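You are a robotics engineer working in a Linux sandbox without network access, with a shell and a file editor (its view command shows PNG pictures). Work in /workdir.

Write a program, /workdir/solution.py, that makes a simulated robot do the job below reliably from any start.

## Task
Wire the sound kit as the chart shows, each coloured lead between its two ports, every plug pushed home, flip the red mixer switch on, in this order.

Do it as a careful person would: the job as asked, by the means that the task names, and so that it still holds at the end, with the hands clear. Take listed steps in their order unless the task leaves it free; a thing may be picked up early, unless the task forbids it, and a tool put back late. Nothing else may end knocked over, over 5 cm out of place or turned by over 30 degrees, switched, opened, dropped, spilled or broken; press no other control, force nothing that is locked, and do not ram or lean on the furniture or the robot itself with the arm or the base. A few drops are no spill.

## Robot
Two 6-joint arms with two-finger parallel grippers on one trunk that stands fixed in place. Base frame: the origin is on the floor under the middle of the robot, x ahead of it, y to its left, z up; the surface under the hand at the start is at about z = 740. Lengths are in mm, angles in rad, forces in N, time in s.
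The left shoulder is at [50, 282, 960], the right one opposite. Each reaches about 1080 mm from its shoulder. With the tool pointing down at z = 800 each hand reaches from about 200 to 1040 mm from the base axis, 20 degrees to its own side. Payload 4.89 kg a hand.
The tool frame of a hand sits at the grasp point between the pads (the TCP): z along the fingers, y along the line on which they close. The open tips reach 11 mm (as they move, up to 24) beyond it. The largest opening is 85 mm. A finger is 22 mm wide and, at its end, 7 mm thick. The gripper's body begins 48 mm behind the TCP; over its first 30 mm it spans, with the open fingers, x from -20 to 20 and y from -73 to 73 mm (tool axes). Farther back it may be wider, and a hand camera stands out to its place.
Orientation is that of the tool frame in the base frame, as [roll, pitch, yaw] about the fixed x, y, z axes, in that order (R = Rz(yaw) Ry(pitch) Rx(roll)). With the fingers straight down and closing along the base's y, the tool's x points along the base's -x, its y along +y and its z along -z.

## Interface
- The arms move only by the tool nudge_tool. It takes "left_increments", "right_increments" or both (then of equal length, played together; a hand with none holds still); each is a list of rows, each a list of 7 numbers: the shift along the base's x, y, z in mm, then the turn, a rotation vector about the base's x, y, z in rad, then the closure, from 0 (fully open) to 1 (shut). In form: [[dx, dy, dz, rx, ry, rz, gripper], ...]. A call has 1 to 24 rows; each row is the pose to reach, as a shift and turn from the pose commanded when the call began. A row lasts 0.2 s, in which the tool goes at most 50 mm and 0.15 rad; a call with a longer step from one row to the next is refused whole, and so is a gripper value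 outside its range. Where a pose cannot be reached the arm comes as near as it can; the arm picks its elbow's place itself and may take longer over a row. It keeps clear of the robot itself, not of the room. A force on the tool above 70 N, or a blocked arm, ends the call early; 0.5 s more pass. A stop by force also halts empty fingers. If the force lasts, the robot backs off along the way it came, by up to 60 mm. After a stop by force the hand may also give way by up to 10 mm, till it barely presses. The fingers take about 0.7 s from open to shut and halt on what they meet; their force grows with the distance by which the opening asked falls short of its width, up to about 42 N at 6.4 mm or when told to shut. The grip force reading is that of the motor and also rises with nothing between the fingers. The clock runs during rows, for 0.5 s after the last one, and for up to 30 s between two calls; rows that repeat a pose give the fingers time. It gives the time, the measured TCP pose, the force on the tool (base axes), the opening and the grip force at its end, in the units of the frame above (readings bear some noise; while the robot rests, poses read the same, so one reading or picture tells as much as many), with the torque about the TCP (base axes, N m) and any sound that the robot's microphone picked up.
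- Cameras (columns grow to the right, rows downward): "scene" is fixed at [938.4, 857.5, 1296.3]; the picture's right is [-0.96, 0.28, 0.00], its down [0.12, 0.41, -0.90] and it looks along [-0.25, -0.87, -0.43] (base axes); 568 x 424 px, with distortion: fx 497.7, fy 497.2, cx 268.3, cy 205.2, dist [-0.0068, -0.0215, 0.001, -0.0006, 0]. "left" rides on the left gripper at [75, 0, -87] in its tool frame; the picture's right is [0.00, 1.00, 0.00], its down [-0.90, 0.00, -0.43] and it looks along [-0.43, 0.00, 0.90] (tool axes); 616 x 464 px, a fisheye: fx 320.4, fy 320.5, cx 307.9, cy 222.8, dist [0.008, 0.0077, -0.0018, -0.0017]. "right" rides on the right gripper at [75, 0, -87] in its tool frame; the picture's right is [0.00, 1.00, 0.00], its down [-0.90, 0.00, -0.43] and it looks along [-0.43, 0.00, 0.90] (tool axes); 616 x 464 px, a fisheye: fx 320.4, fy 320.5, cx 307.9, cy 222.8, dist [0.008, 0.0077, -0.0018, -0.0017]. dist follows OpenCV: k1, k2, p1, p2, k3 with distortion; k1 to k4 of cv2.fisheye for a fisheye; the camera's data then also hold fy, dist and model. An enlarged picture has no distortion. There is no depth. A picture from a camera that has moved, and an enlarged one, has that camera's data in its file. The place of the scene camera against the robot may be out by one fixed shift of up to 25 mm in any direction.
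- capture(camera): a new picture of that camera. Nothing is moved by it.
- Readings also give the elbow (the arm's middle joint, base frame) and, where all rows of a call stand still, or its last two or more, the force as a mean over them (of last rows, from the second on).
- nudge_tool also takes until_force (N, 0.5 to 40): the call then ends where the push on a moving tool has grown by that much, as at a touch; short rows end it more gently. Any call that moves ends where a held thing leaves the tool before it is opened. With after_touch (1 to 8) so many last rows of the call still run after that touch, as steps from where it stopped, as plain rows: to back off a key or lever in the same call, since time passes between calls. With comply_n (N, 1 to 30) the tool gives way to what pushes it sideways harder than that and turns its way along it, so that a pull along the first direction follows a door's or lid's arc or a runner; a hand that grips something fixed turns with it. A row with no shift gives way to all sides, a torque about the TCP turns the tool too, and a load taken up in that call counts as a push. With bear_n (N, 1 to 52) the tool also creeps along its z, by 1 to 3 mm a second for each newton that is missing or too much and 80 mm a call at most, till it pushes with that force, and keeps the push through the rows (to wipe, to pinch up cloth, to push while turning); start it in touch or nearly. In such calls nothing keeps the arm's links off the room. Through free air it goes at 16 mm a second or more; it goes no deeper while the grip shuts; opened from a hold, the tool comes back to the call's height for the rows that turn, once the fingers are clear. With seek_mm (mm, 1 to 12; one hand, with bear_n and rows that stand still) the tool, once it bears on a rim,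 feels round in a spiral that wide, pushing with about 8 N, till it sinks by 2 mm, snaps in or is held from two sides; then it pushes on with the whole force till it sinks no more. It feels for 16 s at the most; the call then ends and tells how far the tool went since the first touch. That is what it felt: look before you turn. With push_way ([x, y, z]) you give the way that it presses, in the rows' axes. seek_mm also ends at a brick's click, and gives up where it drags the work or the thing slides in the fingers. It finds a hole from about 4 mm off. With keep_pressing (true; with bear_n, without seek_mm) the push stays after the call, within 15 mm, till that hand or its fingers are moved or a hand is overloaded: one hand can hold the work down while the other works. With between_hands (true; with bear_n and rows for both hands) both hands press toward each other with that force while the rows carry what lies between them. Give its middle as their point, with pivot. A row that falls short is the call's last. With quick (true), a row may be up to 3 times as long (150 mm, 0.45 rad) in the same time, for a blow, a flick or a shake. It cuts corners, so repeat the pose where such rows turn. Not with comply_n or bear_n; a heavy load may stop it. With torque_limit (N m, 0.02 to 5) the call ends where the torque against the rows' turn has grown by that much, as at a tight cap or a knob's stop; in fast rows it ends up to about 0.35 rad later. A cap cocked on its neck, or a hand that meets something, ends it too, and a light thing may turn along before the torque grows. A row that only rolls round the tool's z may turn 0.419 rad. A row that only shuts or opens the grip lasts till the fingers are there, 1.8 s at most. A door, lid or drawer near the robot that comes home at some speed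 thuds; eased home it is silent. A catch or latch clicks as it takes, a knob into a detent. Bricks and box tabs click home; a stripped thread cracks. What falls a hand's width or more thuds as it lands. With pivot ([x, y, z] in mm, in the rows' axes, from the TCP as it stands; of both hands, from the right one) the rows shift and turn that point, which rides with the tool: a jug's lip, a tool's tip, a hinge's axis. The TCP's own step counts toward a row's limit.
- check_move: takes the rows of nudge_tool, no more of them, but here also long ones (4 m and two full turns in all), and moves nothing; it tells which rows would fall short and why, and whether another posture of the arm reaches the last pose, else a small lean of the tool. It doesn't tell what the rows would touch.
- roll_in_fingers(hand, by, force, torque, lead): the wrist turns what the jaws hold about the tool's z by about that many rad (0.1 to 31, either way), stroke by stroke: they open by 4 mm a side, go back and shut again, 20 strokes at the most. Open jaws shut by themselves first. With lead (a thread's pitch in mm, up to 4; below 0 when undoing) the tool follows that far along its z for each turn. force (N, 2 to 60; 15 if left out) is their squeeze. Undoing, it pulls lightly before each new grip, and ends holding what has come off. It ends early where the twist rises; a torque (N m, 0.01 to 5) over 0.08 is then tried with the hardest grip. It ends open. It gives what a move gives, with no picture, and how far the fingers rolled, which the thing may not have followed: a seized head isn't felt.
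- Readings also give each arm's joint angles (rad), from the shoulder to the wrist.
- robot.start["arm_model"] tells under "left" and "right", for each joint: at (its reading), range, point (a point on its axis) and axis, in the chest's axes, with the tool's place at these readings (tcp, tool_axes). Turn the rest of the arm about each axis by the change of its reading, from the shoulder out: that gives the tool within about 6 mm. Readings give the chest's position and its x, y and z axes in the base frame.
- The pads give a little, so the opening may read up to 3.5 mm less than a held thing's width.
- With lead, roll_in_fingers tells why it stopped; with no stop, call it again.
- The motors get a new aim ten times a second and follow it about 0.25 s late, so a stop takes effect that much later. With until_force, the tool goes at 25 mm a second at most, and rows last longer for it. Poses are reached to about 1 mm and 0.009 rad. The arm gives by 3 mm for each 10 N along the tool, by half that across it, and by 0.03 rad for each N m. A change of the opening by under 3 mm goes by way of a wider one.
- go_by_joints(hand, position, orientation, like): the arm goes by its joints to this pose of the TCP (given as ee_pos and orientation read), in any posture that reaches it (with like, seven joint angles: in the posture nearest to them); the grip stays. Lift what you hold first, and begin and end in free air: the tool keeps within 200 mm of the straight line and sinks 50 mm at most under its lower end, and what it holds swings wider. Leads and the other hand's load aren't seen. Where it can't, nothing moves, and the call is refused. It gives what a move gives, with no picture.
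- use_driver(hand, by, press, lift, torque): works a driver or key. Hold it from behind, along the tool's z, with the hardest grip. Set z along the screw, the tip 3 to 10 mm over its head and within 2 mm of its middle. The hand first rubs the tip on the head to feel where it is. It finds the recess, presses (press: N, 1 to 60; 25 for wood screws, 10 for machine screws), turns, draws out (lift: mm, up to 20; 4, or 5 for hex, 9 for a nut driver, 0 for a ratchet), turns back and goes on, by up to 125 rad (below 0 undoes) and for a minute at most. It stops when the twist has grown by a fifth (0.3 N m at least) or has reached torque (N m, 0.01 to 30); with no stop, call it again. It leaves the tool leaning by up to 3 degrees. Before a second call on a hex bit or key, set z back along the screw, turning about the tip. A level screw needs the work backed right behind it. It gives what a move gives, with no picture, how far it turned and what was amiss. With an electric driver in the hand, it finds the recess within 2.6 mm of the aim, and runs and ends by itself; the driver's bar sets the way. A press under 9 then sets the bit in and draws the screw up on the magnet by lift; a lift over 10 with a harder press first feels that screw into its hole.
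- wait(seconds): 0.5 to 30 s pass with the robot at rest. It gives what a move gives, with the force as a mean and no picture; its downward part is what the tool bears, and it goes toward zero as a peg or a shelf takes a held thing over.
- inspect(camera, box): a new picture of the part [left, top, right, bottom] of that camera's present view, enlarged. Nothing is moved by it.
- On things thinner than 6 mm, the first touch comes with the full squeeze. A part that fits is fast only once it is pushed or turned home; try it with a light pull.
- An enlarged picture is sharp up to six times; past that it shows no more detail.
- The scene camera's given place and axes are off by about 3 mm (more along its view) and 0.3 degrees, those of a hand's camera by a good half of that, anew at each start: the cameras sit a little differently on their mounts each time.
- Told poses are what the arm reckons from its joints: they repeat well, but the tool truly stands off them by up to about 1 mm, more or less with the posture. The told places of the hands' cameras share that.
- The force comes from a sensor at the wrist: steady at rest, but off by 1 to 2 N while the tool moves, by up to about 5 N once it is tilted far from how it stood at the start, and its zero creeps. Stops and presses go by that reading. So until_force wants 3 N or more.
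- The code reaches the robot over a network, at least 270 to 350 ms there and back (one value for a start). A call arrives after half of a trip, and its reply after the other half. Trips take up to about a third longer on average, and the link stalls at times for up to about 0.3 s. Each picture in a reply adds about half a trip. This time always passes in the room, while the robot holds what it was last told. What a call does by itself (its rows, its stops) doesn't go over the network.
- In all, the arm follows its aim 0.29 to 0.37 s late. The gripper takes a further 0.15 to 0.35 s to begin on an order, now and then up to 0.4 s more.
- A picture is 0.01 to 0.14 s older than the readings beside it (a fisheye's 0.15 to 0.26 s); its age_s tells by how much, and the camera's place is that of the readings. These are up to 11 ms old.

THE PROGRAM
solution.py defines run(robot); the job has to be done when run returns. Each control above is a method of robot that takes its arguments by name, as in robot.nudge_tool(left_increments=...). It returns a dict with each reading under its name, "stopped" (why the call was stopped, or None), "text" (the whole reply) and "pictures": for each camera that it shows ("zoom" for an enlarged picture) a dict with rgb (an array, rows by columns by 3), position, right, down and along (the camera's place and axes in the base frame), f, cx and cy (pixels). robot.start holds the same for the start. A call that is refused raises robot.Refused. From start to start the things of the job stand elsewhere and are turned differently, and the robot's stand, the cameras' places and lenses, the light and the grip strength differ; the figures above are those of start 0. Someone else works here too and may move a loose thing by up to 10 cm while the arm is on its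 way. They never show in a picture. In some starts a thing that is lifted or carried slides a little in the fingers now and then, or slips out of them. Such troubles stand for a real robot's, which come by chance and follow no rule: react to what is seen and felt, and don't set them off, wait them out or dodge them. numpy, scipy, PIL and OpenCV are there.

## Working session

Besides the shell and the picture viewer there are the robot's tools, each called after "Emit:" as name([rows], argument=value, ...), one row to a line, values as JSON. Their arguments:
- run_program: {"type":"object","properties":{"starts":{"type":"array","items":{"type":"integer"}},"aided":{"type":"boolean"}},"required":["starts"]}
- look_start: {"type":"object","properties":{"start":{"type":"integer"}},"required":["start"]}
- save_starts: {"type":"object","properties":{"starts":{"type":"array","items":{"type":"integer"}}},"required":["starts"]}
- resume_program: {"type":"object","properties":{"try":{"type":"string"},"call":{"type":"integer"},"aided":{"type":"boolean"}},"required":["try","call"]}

Start 0 reads:
clock: 0.0
left_ee_pos: [499.8, 252.4, 1147.0]
left_orientation: [-3.14, -0.002, 3.14]
left_wrist_force: [0.0, 0.0, 0.0]
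left_torque: [0.0, 0.0, 0.0]
left_grip_width: 85.1
left_gripper_force: 0.1
left_joint angles: [0.075, -0.096, 0.0, 1.651, 1.553, 1.569, 0.073]
left_elbow: [19.1, 416.0, 1383.1]
right_ee_pos: [527.0, -191.1, 1084.5]
right_orientation: [-3.141, 0.0, 3.141]
right_wrist_force: [0.0, 0.0, 0.0]
right_torque: [0.0, 0.0, 0.0]
right_grip_width: 85.1
right_gripper_force: 0.1
right_joint angles: [0.195, 0.035, 0.0, 1.684, 1.719, 1.571, 0.195]
right_elbow: [72.9, -409.9, 1385.0]
chest position: [-0.1, 0.1, 960.0]
chest axes: [[1.0, 0.0, 0.0], [0.0, 1.0, 0.0], [0.0, 0.0, 1.0]]
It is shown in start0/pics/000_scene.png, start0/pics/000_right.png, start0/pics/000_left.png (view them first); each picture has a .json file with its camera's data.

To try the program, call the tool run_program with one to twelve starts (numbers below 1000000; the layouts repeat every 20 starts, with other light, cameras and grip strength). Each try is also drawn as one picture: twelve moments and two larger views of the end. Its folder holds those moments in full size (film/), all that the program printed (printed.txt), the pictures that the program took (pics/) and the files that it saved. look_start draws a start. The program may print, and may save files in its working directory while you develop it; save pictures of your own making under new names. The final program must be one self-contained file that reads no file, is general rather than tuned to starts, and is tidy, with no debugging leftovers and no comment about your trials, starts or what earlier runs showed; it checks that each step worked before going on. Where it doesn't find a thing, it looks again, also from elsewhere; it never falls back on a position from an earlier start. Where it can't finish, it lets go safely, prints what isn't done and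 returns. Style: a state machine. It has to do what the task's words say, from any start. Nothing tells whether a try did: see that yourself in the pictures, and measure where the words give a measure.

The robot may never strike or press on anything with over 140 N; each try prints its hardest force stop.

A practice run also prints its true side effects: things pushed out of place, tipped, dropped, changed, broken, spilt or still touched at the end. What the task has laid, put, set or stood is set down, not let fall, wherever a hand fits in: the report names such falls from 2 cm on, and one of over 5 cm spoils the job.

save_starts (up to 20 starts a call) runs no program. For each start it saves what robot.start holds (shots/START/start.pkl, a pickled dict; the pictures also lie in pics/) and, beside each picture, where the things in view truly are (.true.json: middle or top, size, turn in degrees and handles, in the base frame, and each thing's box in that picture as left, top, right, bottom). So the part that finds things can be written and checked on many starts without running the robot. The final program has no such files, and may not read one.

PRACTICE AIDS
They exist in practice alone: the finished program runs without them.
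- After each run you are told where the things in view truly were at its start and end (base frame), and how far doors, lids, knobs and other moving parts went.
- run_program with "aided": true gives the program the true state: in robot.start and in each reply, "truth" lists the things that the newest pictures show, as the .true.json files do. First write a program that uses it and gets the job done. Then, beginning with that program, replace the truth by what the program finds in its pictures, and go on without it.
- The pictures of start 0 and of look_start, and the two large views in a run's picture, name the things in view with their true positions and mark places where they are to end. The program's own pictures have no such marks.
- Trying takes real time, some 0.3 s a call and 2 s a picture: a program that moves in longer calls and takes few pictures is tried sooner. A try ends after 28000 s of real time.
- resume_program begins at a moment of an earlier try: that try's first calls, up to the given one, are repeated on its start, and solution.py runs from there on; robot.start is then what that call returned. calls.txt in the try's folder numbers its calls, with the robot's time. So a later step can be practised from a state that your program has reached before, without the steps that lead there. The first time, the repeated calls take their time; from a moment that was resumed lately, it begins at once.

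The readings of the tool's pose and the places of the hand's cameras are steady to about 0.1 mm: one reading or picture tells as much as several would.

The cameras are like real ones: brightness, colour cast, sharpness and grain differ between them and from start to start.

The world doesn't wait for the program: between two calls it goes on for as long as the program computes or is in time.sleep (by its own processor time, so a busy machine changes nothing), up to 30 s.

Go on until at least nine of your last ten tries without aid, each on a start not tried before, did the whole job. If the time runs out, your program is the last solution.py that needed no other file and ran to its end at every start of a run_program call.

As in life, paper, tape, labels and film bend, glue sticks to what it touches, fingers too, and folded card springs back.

```bash
cd /workdir; ls -laR . | head -50; cat start0/pics/*.json; nproc; free -g; python3 -V
```

```text
.:
total 16
drwxr-xr-x  4 agent agent 4096 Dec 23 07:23 .
drwxr-xr-x 22 root  root  4096 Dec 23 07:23 ..
drwxr-xr-x  2 agent agent 4096 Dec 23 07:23 pics
drwxr-xr-x  3 agent agent 4096 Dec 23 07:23 start0

./pics:
total 8
drwxr-xr-x 2 agent agent 4096 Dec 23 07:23 .
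drwxr-xr-x 4 agent agent 4096 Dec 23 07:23 ..

./start0:
total 12
drwxr-xr-x 3 agent agent 4096 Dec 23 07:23 .
drwxr-xr-x 4 agent agent 4096 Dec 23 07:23 ..
drwxr-xr-x 2 agent agent 4096 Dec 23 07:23 pics

./start0/pics:
total 1208
drwxr-xr-x 2 agent agent   4096 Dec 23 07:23 .
drwxr-xr-x 3 agent agent   4096 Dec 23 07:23 ..
-rw-r--r-- 1 agent agent    269 Jan  1  1970 000_left.json
-rw-r--r-- 1 agent agent 440181 Jan  1  1970 000_left.png
-rw-r--r-- 1 agent agent    270 Jan  1  1970 000_right.json
-rw-r--r-- 1 agent agent 436954 Jan  1  1970 000_right.png
-rw-r--r-- 1 agent agent    275 Jan  1  1970 000_scene.json
-rw-r--r-- 1 agent agent 333178 Jan  1  1970 000_scene.png
{"position": [424.4, 252.8, 1234.2], "right": [0.0012, 1.0, -0.002], "down": [0.9038, -0.0002, 0.428], "along": [0.4279, -0.0023, -0.9037], "f": 320.4, "cx": 307.9, "cy": 222.8, "fy": 320.5, "dist": [0.008, 0.0077, -0.0018, -0.0017], "model": "fisheye", "age_s": 0.206}{"position": [451.4, -192.1, 1171.7], "right": [-0.0009, 1.0, -0.0003], "down": [0.9035, 0.001, 0.4287], "along": [0.4287, 0.0001, -0.9035], "f": 320.4, "cx": 307.9, "cy": 222.8, "fy": 320.5, "dist": [0.008, 0.0077, -0.0018, -0.0017], "model": "fisheye", "age_s": 0.234}{"position": [938.4, 857.5, 1296.3], "right": [-0.9609, 0.2768, 0.0], "down": [0.1185, 0.4115, -0.9036], "along": [-0.2501, -0.8683, -0.4283], "f": 497.7, "cx": 268.3, "cy": 205.2, "fy": 497.2, "dist": [-0.0068, -0.0215, 0.001, -0.0006, 0], "model": "radial", "age_s": 0.059}2
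               total        used        free      shared  buff/cache   available
Mem:               3           0           3           0           0           3
Swap:              0           0           0
Python 3.13.15
```

View /workdir/start0/pics/000_scene.png

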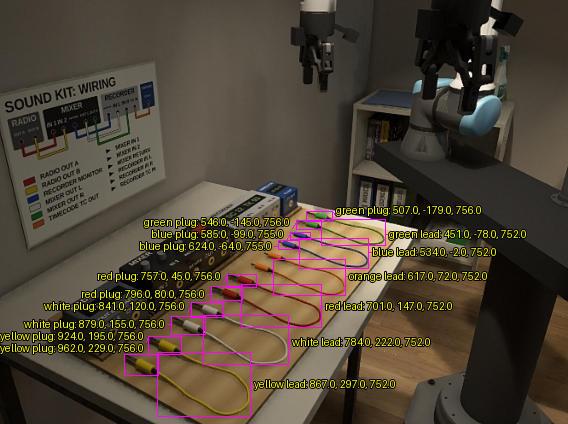

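View /workdir/start0/pics/000_right.png

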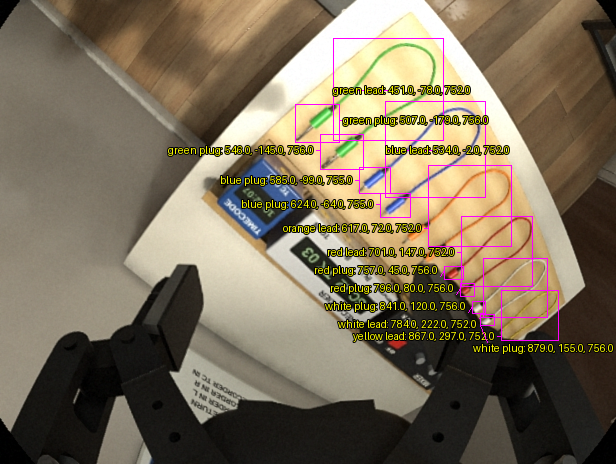

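View /workdir/start0/pics/000_left.png

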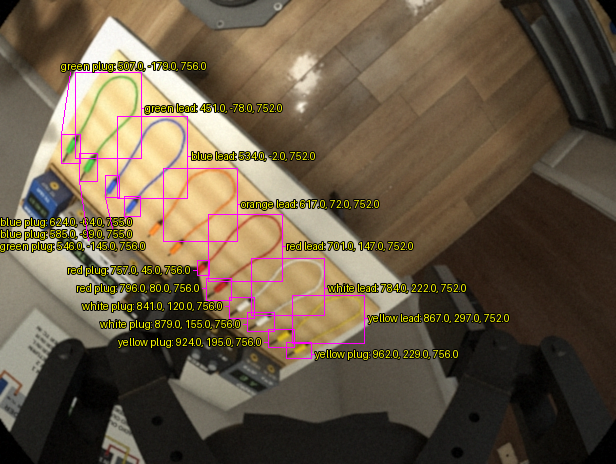

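Emit:
save_starts(starts=[0,1,2,3,4,5,6,7,8,9,10,11,12,13,14,15,16,17,18,19])

```text
shots/0: start.pkl, pics/000_scene.true.json, pics/000_right.true.json, pics/000_left.true.json
shots/1: start.pkl, pics/000_scene.true.json, pics/000_right.true.json, pics/000_left.true.json
shots/2: start.pkl, pics/000_scene.true.json, pics/000_right.true.json, pics/000_left.true.json
shots/3: start.pkl, pics/000_scene.true.json, pics/000_right.true.json, pics/000_left.true.json
shots/4: start.pkl, pics/000_scene.true.json, pics/000_right.true.json, pics/000_left.true.json
shots/5: start.pkl, pics/000_scene.true.json, pics/000_right.true.json, pics/000_left.true.json
shots/6: start.pkl, pics/000_scene.true.json, pics/000_right.true.json, pics/000_left.true.json
shots/7: start.pkl, pics/000_scene.true.json, pics/000_right.true.json, pics/000_left.true.json
shots/8: start.pkl, pics/000_scene.true.json, pics/000_right.true.json, pics/000_left.true.json
shots/9: start.pkl, pics/000_scene.true.json, pics/000_right.true.json, pics/000_left.true.json
shots/10: start.pkl, pics/000_scene.true.json, pics/000_right.true.json, pics/000_left.true.json
shots/11: start.pkl, pics/000_scene.true.json, pics/000_right.true.json, pics/000_left.true.json
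shots/12: start.pkl, pics/000_scene.true.json, pics/000_right.true.json, pics/000_left.true.json
shots/13: start.pkl, pics/000_scene.true.json, pics/000_right.true.json, pics/000_left.true.json
shots/14: start.pkl, pics/000_scene.true.json, pics/000_right.true.json, pics/000_left.true.json
shots/15: start.pkl, pics/000_scene.true.json, pics/000_right.true.json, pics/000_left.true.json
shots/16: start.pkl, pics/000_scene.true.json, pics/000_right.true.json, pics/000_left.true.json
shots/17: start.pkl, pics/000_scene.true.json, pics/000_right.true.json, pics/000_left.true.json
shots/18: start.pkl, pics/000_scene.true.json, pics/000_right.true.json, pics/000_left.true.json
shots/19: start.pkl, pics/000_scene.true.json, pics/000_right.true.json, pics/000_left.true.json
```

```bash
cd /workdir; ls -R shots/0; cat shots/0/pics/*true.json; python3 -c "
import pickle
d=pickle.load(open('shots/0/start.pkl','rb'))
for k,v in d.items():
    if k!='pictures': print(k, v)
for k,v in d['pictures'].items(): print(k, {a:(b if a!='rgb' else b.shape) for a,b in v.items()})
"; pip list 2>/dev/null
```

```text
shots/0:
pics
start.pkl

shots/0/pics:
000_left.json
000_left.png
000_left.true.json
000_right.json
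000_right.png
000_right.true.json
000_scene.json
000_scene.png
000_scene.true.json
{"time_s": 0.0, "things": [{"name": "red lead", "centre": [701.0, 147.0, 752.0], "corners": [[735.0, 70.0, 756.0], [774.0, 104.0, 756.0], [678.0, 207.0, 751.0], [644.0, 176.0, 751.0]], "top_z": 756.0, "box": [208, 214, 282, 281]}, {"name": "red plug", "centre": [796.0, 80.0, 756.0], "size": [14.0, 14.0, 70.0], "yaw": -138.0, "tilt": 90, "foot_top_z": [749.0, 763.0], "box": [206, 278, 231, 300]}, {"name": "red plug", "centre": [757.0, 45.0, 756.0], "size": [14.0, 14.0, 70.0], "yaw": -138.0, "tilt": 90, "foot_top_z": [749.0, 763.0], "box": [197, 260, 209, 275]}, {"name": "yellow lead", "centre": [867.0, 297.0, 752.0], "corners": [[902.0, 219.0, 756.0], [940.0, 254.0, 756.0], [849.0, 358.0, 751.0], [815.0, 325.0, 751.0]], "top_z": 756.0, "box": [292, 295, 364, 343]}, {"name": "yellow plug", "centre": [962.0, 229.0, 756.0], "size": [14.0, 14.0, 70.0], "yaw": -138.0, "tilt": 90, "foot_top_z": [749.0, 763.0], "box": [286, 342, 311, 358]}, {"name": "yellow plug", "centre": [924.0, 195.0, 756.0], "size": [14.0, 14.0, 70.0], "yaw": -138.0, "tilt": 90, "foot_top_z": [749.0, 763.0], "box": [268, 329, 294, 347]}, {"name": "blue lead", "centre": [534.0, -2.0, 752.0], "corners": [[568.0, -80.0, 755.0], [607.0, -45.0, 755.0], [506.0, 58.0, 751.0], [478.0, 27.0, 751.0]], "top_z": 755.0, "box": [117, 116, 187, 198]}, {"name": "blue plug", "centre": [624.0, -64.0, 755.0], "size": [12.0, 12.0, 54.0], "yaw": -138.0, "tilt": 90, "foot_top_z": [749.0, 761.0], "box": [124, 196, 140, 216]}, {"name": "blue plug", "centre": [585.0, -99.0, 755.0], "size": [12.0, 12.0, 54.0], "yaw": -138.0, "tilt": 90, "foot_top_z": [749.0, 761.0], "box": [105, 175, 119, 197]}, {"name": "white lead", "centre": [784.0, 222.0, 752.0],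 "corners": [[818.0, 145.0, 756.0], [857.0, 179.0, 756.0], [761.0, 279.0, 751.0], [731.0, 246.0, 751.0]], "top_z": 756.0, "box": [251, 258, 324, 315]}, {"name": "white plug", "centre": [879.0, 155.0, 756.0], "size": [14.0, 14.0, 70.0], "yaw": -138.0, "tilt": 90, "foot_top_z": [749.0, 763.0], "box": [247, 312, 274, 331]}, {"name": "white plug", "centre": [841.0, 120.0, 756.0], "size": [14.0, 14.0, 70.0], "yaw": -138.0, "tilt": 90, "foot_top_z": [749.0, 763.0], "box": [229, 297, 254, 318]}, {"name": "green lead", "centre": [451.0, -78.0, 752.0], "corners": [[485.0, -155.0, 756.0], [524.0, -120.0, 756.0], [428.0, -21.0, 751.0], [397.0, -53.0, 751.0]], "top_z": 756.0, "box": [75, 72, 141, 158]}, {"name": "green plug", "centre": [546.0, -145.0, 756.0], "size": [14.0, 14.0, 70.0], "yaw": -138.0, "tilt": 90, "foot_top_z": [749.0, 763.0], "box": [79, 153, 97, 181]}, {"name": "green plug", "centre": [507.0, -179.0, 756.0], "size": [14.0, 14.0, 70.0], "yaw": -138.0, "tilt": 90, "foot_top_z": [749.0, 763.0], "box": [61, 134, 80, 163]}, {"name": "orange lead", "centre": [617.0, 72.0, 752.0], "corners": [[652.0, -5.0, 755.0], [690.0, 30.0, 755.0], [599.0, 134.0, 751.0], [565.0, 101.0, 751.0]], "top_z": 755.0, "box": [163, 168, 237, 241]}]}{"time_s": 0.0, "things": [{"name": "red lead", "centre": [701.0, 147.0, 752.0], "corners": [[735.0, 70.0, 756.0], [774.0, 104.0, 756.0], [678.0, 207.0, 751.0], [644.0, 176.0, 751.0]], "top_z": 756.0, "box": [461, 216, 532, 286]}, {"name": "red plug", "centre": [796.0, 80.0, 756.0], "size": [14.0, 14.0, 70.0], "yaw": -138.0, "tilt": 90, "foot_top_z": [749.0, 763.0], "box": [460, 283, 474, 296]}, {"name": "red plug", "centre": [757.0, 45.0, 756.0], "size": [14.0, 14.0, 70.0], "yaw": -138.0, "tilt": 90, "foot_top_z": [749.0, 763.0], "box": [444, 266,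 463, 279]}, {"name": "yellow lead", "centre": [867.0, 297.0, 752.0], "corners": [[902.0, 219.0, 756.0], [940.0, 254.0, 756.0], [849.0, 358.0, 751.0], [815.0, 325.0, 751.0]], "top_z": 756.0, "box": [501, 290, 558, 340]}, {"name": "yellow plug", "centre": [962.0, 229.0, 756.0], "size": [14.0, 14.0, 70.0], "yaw": -138.0, "tilt": 90, "foot_top_z": [749.0, 763.0]}, {"name": "yellow plug", "centre": [924.0, 195.0, 756.0], "size": [14.0, 14.0, 70.0], "yaw": -138.0, "tilt": 90, "foot_top_z": [749.0, 763.0]}, {"name": "blue lead", "centre": [534.0, -2.0, 752.0], "corners": [[568.0, -80.0, 755.0], [607.0, -45.0, 755.0], [506.0, 58.0, 751.0], [478.0, 27.0, 751.0]], "top_z": 755.0, "box": [385, 101, 485, 197]}, {"name": "blue plug", "centre": [624.0, -64.0, 755.0], "size": [12.0, 12.0, 54.0], "yaw": -138.0, "tilt": 90, "foot_top_z": [749.0, 761.0], "box": [380, 193, 410, 217]}, {"name": "blue plug", "centre": [585.0, -99.0, 755.0], "size": [12.0, 12.0, 54.0], "yaw": -138.0, "tilt": 90, "foot_top_z": [749.0, 761.0], "box": [359, 167, 390, 193]}, {"name": "white lead", "centre": [784.0, 222.0, 752.0], "corners": [[818.0, 145.0, 756.0], [857.0, 179.0, 756.0], [761.0, 279.0, 751.0], [731.0, 246.0, 751.0]], "top_z": 756.0, "box": [483, 258, 547, 317]}, {"name": "white plug", "centre": [879.0, 155.0, 756.0], "size": [14.0, 14.0, 70.0], "yaw": -138.0, "tilt": 90, "foot_top_z": [749.0, 763.0], "box": [480, 314, 494, 325]}, {"name": "white plug", "centre": [841.0, 120.0, 756.0], "size": [14.0, 14.0, 70.0], "yaw": -138.0, "tilt": 90, "foot_top_z": [749.0, 763.0], "box": [472, 301, 485, 313]}, {"name": "green lead", "centre": [451.0, -78.0, 752.0], "corners": [[485.0, -155.0, 756.0], [524.0, -120.0, 756.0], [428.0, -21.0, 751.0], [397.0, -53.0, 751.0]], "top_z": 756.0, "box": [333, 38, 443, 140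]}, {"name": "green plug", "centre": [546.0, -145.0, 756.0], "size": [14.0, 14.0, 70.0], "yaw": -138.0, "tilt": 90, "foot_top_z": [749.0, 763.0], "box": [320, 134, 363, 169]}, {"name": "green plug", "centre": [507.0, -179.0, 756.0], "size": [14.0, 14.0, 70.0], "yaw": -138.0, "tilt": 90, "foot_top_z": [749.0, 763.0], "box": [295, 104, 339, 142]}, {"name": "orange lead", "centre": [617.0, 72.0, 752.0], "corners": [[652.0, -5.0, 755.0], [690.0, 30.0, 755.0], [599.0, 134.0, 751.0], [565.0, 101.0, 751.0]], "top_z": 755.0, "box": [428, 165, 511, 246]}]}{"time_s": 0.0, "things": [{"name": "red lead", "centre": [701.0, 147.0, 752.0], "corners": [[735.0, 70.0, 756.0], [774.0, 104.0, 756.0], [678.0, 207.0, 751.0], [644.0, 176.0, 751.0]], "top_z": 756.0, "box": [241, 284, 321, 327]}, {"name": "red plug", "centre": [796.0, 80.0, 756.0], "size": [14.0, 14.0, 70.0], "yaw": -138.0, "tilt": 90, "foot_top_z": [749.0, 763.0], "box": [211, 286, 242, 300]}, {"name": "red plug", "centre": [757.0, 45.0, 756.0], "size": [14.0, 14.0, 70.0], "yaw": -138.0, "tilt": 90, "foot_top_z": [749.0, 763.0], "box": [227, 274, 256, 287]}, {"name": "yellow lead", "centre": [867.0, 297.0, 752.0], "corners": [[902.0, 219.0, 756.0], [940.0, 254.0, 756.0], [849.0, 358.0, 751.0], [815.0, 325.0, 751.0]], "top_z": 756.0, "box": [157, 352, 250, 416]}, {"name": "yellow plug", "centre": [962.0, 229.0, 756.0], "size": [14.0, 14.0, 70.0], "yaw": -138.0, "tilt": 90, "foot_top_z": [749.0, 763.0], "box": [124, 354, 158, 375]}, {"name": "yellow plug", "centre": [924.0, 195.0, 756.0], "size": [14.0, 14.0, 70.0], "yaw": -138.0, "tilt": 90, "foot_top_z": [749.0, 763.0], "box": [148, 336, 181, 354]}, {"name": "blue lead", "centre": [534.0, -2.0, 752.0], "corners": [[568.0, -80.0, 755.0], [607.0, -45.0, 755.0], [506.0, 58.0, 751.0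], [478.0, 27.0, 751.0]], "top_z": 755.0, "box": [299, 238, 368, 268]}, {"name": "blue plug", "centre": [624.0, -64.0, 755.0], "size": [12.0, 12.0, 54.0], "yaw": -138.0, "tilt": 90, "foot_top_z": [749.0, 761.0], "box": [278, 240, 299, 249]}, {"name": "blue plug", "centre": [585.0, -99.0, 755.0], "size": [12.0, 12.0, 54.0], "yaw": -138.0, "tilt": 90, "foot_top_z": [749.0, 761.0], "box": [290, 232, 310, 239]}, {"name": "white lead", "centre": [784.0, 222.0, 752.0], "corners": [[818.0, 145.0, 756.0], [857.0, 179.0, 756.0], [761.0, 279.0, 751.0], [731.0, 246.0, 751.0]], "top_z": 756.0, "box": [203, 315, 288, 364]}, {"name": "white plug", "centre": [879.0, 155.0, 756.0], "size": [14.0, 14.0, 70.0], "yaw": -138.0, "tilt": 90, "foot_top_z": [749.0, 763.0], "box": [171, 316, 205, 334]}, {"name": "white plug", "centre": [841.0, 120.0, 756.0], "size": [14.0, 14.0, 70.0], "yaw": -138.0, "tilt": 90, "foot_top_z": [749.0, 763.0], "box": [191, 302, 223, 317]}, {"name": "green lead", "centre": [451.0, -78.0, 752.0], "corners": [[485.0, -155.0, 756.0], [524.0, -120.0, 756.0], [428.0, -21.0, 751.0], [397.0, -53.0, 751.0]], "top_z": 756.0, "box": [321, 219, 385, 245]}, {"name": "green plug", "centre": [546.0, -145.0, 756.0], "size": [14.0, 14.0, 70.0], "yaw": -138.0, "tilt": 90, "foot_top_z": [749.0, 763.0], "box": [296, 220, 321, 229]}, {"name": "green plug", "centre": [507.0, -179.0, 756.0], "size": [14.0, 14.0, 70.0], "yaw": -138.0, "tilt": 90, "foot_top_z": [749.0, 763.0], "box": [306, 211, 332, 221]}, {"name": "orange lead", "centre": [617.0, 72.0, 752.0], "corners": [[652.0, -5.0, 755.0], [690.0, 30.0, 755.0], [599.0, 134.0, 751.0], [565.0, 101.0, 751.0]], "top_z": 755.0, "box": [273, 259, 345, 295]}]}stopped None
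text clock: 0.0
left_ee_pos: [499.8, 252.4, 1147.0]
left_orientation: [-3.14, -0.002, 3.14]
left_wrist_force: [0.0, 0.0, 0.0]
left_torque: [0.0, 0.0, 0.0]
left_grip_width: 85.1
left_gripper_force: 0.1
left_joint angles: [0.075, -0.096, 0.0, 1.651, 1.553, 1.569, 0.073]
left_elbow: [19.1, 416.0, 1383.1]
right_ee_pos: [527.0, -191.1, 1084.5]
right_orientation: [-3.141, 0.0, 3.141]
right_wrist_force: [0.0, 0.0, 0.0]
right_torque: [0.0, 0.0, 0.0]
right_grip_width: 85.1
right_gripper_force: 0.1
right_joint angles: [0.195, 0.035, 0.0, 1.684, 1.719, 1.571, 0.195]
right_elbow: [72.9, -409.9, 1385.0]
chest position: [-0.1, 0.1, 960.0]
chest axes: [[1.0, 0.0, 0.0], [0.0, 1.0, 0.0], [0.0, 0.0, 1.0]]
clock 0.0
left_ee_pos [499.8, 252.4, 1147.0]
left_orientation [-3.14, -0.002, 3.14]
left_wrist_force [0.0, 0.0, 0.0]
left_torque [0.0, 0.0, 0.0]
left_grip_width 85.1
left_gripper_force 0.1
left_joint angles [0.075, -0.096, 0.0, 1.651, 1.553, 1.569, 0.073]
left_elbow [19.1, 416.0, 1383.1]
right_ee_pos [527.0, -191.1, 1084.5]
right_orientation [-3.141, 0.0, 3.141]
right_wrist_force [0.0, 0.0, 0.0]
right_torque [0.0, 0.0, 0.0]
right_grip_width 85.1
right_gripper_force 0.1
right_joint angles [0.195, 0.035, 0.0, 1.684, 1.719, 1.571, 0.195]
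right_elbow [72.9, -409.9, 1385.0]
chest position [-0.1, 0.1, 960.0]
chest axes [[1.0, 0.0, 0.0], [0.0, 1.0, 0.0], [0.0, 0.0, 1.0]]
arm_model {'left': {'at': [0.07505, -0.09547, 0.0, 1.65056, 1.55422, 1.56957, 0.07278], 'range': [[-2.96706, 2.96706], [-1.65806, 1.95477], [0.0, 0.0], [0.03491, 2.86234], [-1.15192, 4.76475], [-2.96706, 2.96706], [-3.05433, 3.05433]], 'point': [[60.0, 420.0, 0.0], [49.6, 282.4, 0.0], [49.6, 282.4, 0.0], [19.1, 416.1, 423.1], [409.9, 386.6, 429.2], [400.4, 260.0, 429.2], [500.0, 252.4, 329.1]], 'axis': [[0.0, 0.0, -1.0], [0.0751, 0.9972, 0.0], [0.0, 0.0, 0.0], [0.0751, 0.9972, 0.0], [-0.0751, -0.9972, 0.0], [0.9972, -0.0751, -0.001], [0.0011, 0.0012, 1.0]], 'slides': [False, False, False, False, False, False, False], 'tcp': [499.9, 252.2, 187.1], 'tool_axes': [[-1.0, 0.0024, 0.0011], [0.0024, 1.0, -0.0012], [-0.0011, -0.0012, -1.0]]}, 'right': {'at': [0.1953, 0.03456, 0.0, 1.68477, 1.71915, 1.57062, 0.19565], 'range': [[-2.96706, 2.96706], [-1.65806, 1.95477], [0.0, 0.0], [0.03491, 2.86234], [-1.15192, 4.76475], [-2.96706, 2.96706], [-3.05433, 3.05433]], 'point': [[60.0, -420.0, 0.0], [33.2, -284.6, 0.0], [33.2, -284.6, 0.0], [73.1, -410.3, 424.7], [453.4, -335.1, 366.7], [428.7, -210.5, 366.7], [526.8, -191.1, 266.7]], 'axis': [[0.0, 0.0, 1.0], [-0.194, 0.981, 0.0], [0.0, 0.0, 0.0], [-0.194, 0.981, 0.0], [0.194, -0.981, 0.0], [-0.981, -0.194, 0.0002], [-0.0002, 0.0001, -1.0]], 'slides': [False, False, False, False, False, False, False], 'tcp': [526.8, -191.1, 124.7], 'tool_axes': [[-1.0, 0.0004, 0.0002], [0.0004, 1.0, 0.0001], [-0.0002, 0.0001, -1.0]]}}
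scene {'position': array([ 938.4,  857.5, 1296.3]), 'right': array([-0.9609,  0.2768,  0.    ]), 'down': array([ 0.1185,  0.4115, -0.9036]), 'along': array([-0.2501, -0.8683, -0.4283]), 'f': 497.7, 'cx': 268.3, 'cy': 205.2, 'fy': 497.2, 'dist': array([-0.0068, -0.0215,  0.001 , -0.0006,  0.    ]), 'model': 'radial', 'age_s': 0.059, 'rgb': (424, 568, 3)}
right {'position': array([ 451.4, -192.1, 1171.7]), 'right': array([-9.e-04,  1.e+00, -3.e-04]), 'down': array([0.9035, 0.001 , 0.4287]), 'along': array([ 4.287e-01,  1.000e-04, -9.035e-01]), 'f': 320.4, 'cx': 307.9, 'cy': 222.8, 'fy': 320.5, 'dist': array([ 0.008 ,  0.0077, -0.0018, -0.0017]), 'model': 'fisheye', 'age_s': 0.234, 'rgb': (464, 616, 3)}
left {'position': array([ 424.4,  252.8, 1234.2]), 'right': array([ 0.0012,  1.    , -0.002 ]), 'down': array([ 9.038e-01, -2.000e-04,  4.280e-01]), 'along': array([ 0.4279, -0.0023, -0.9037]), 'f': 320.4, 'cx': 307.9, 'cy': 222.8, 'fy': 320.5, 'dist': array([ 0.008 ,  0.0077, -0.0018, -0.0017]), 'model': 'fisheye', 'age_s': 0.206, 'rgb': (464, 616, 3)}
```

```bash
cd /workdir; mkdir -p tmp; python3 -c "
from PIL import Image
for cam in ['scene','left','right']:
  for b in range(0,20,10):
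    ims=[Image.open(f'shots/{i}/pics/000_{cam}.png') for i in range(b,b+10)]
    w,h=ims[0].size
    M=Image.new('RGB',(w*4,h*3))
    for i,im in enumerate(ims): M.paste(im,((i%4)*w,(i//4)*h))
    M.save(f'tmp/m_{cam}_{b}.png')
"
```

```text
(no output)
```

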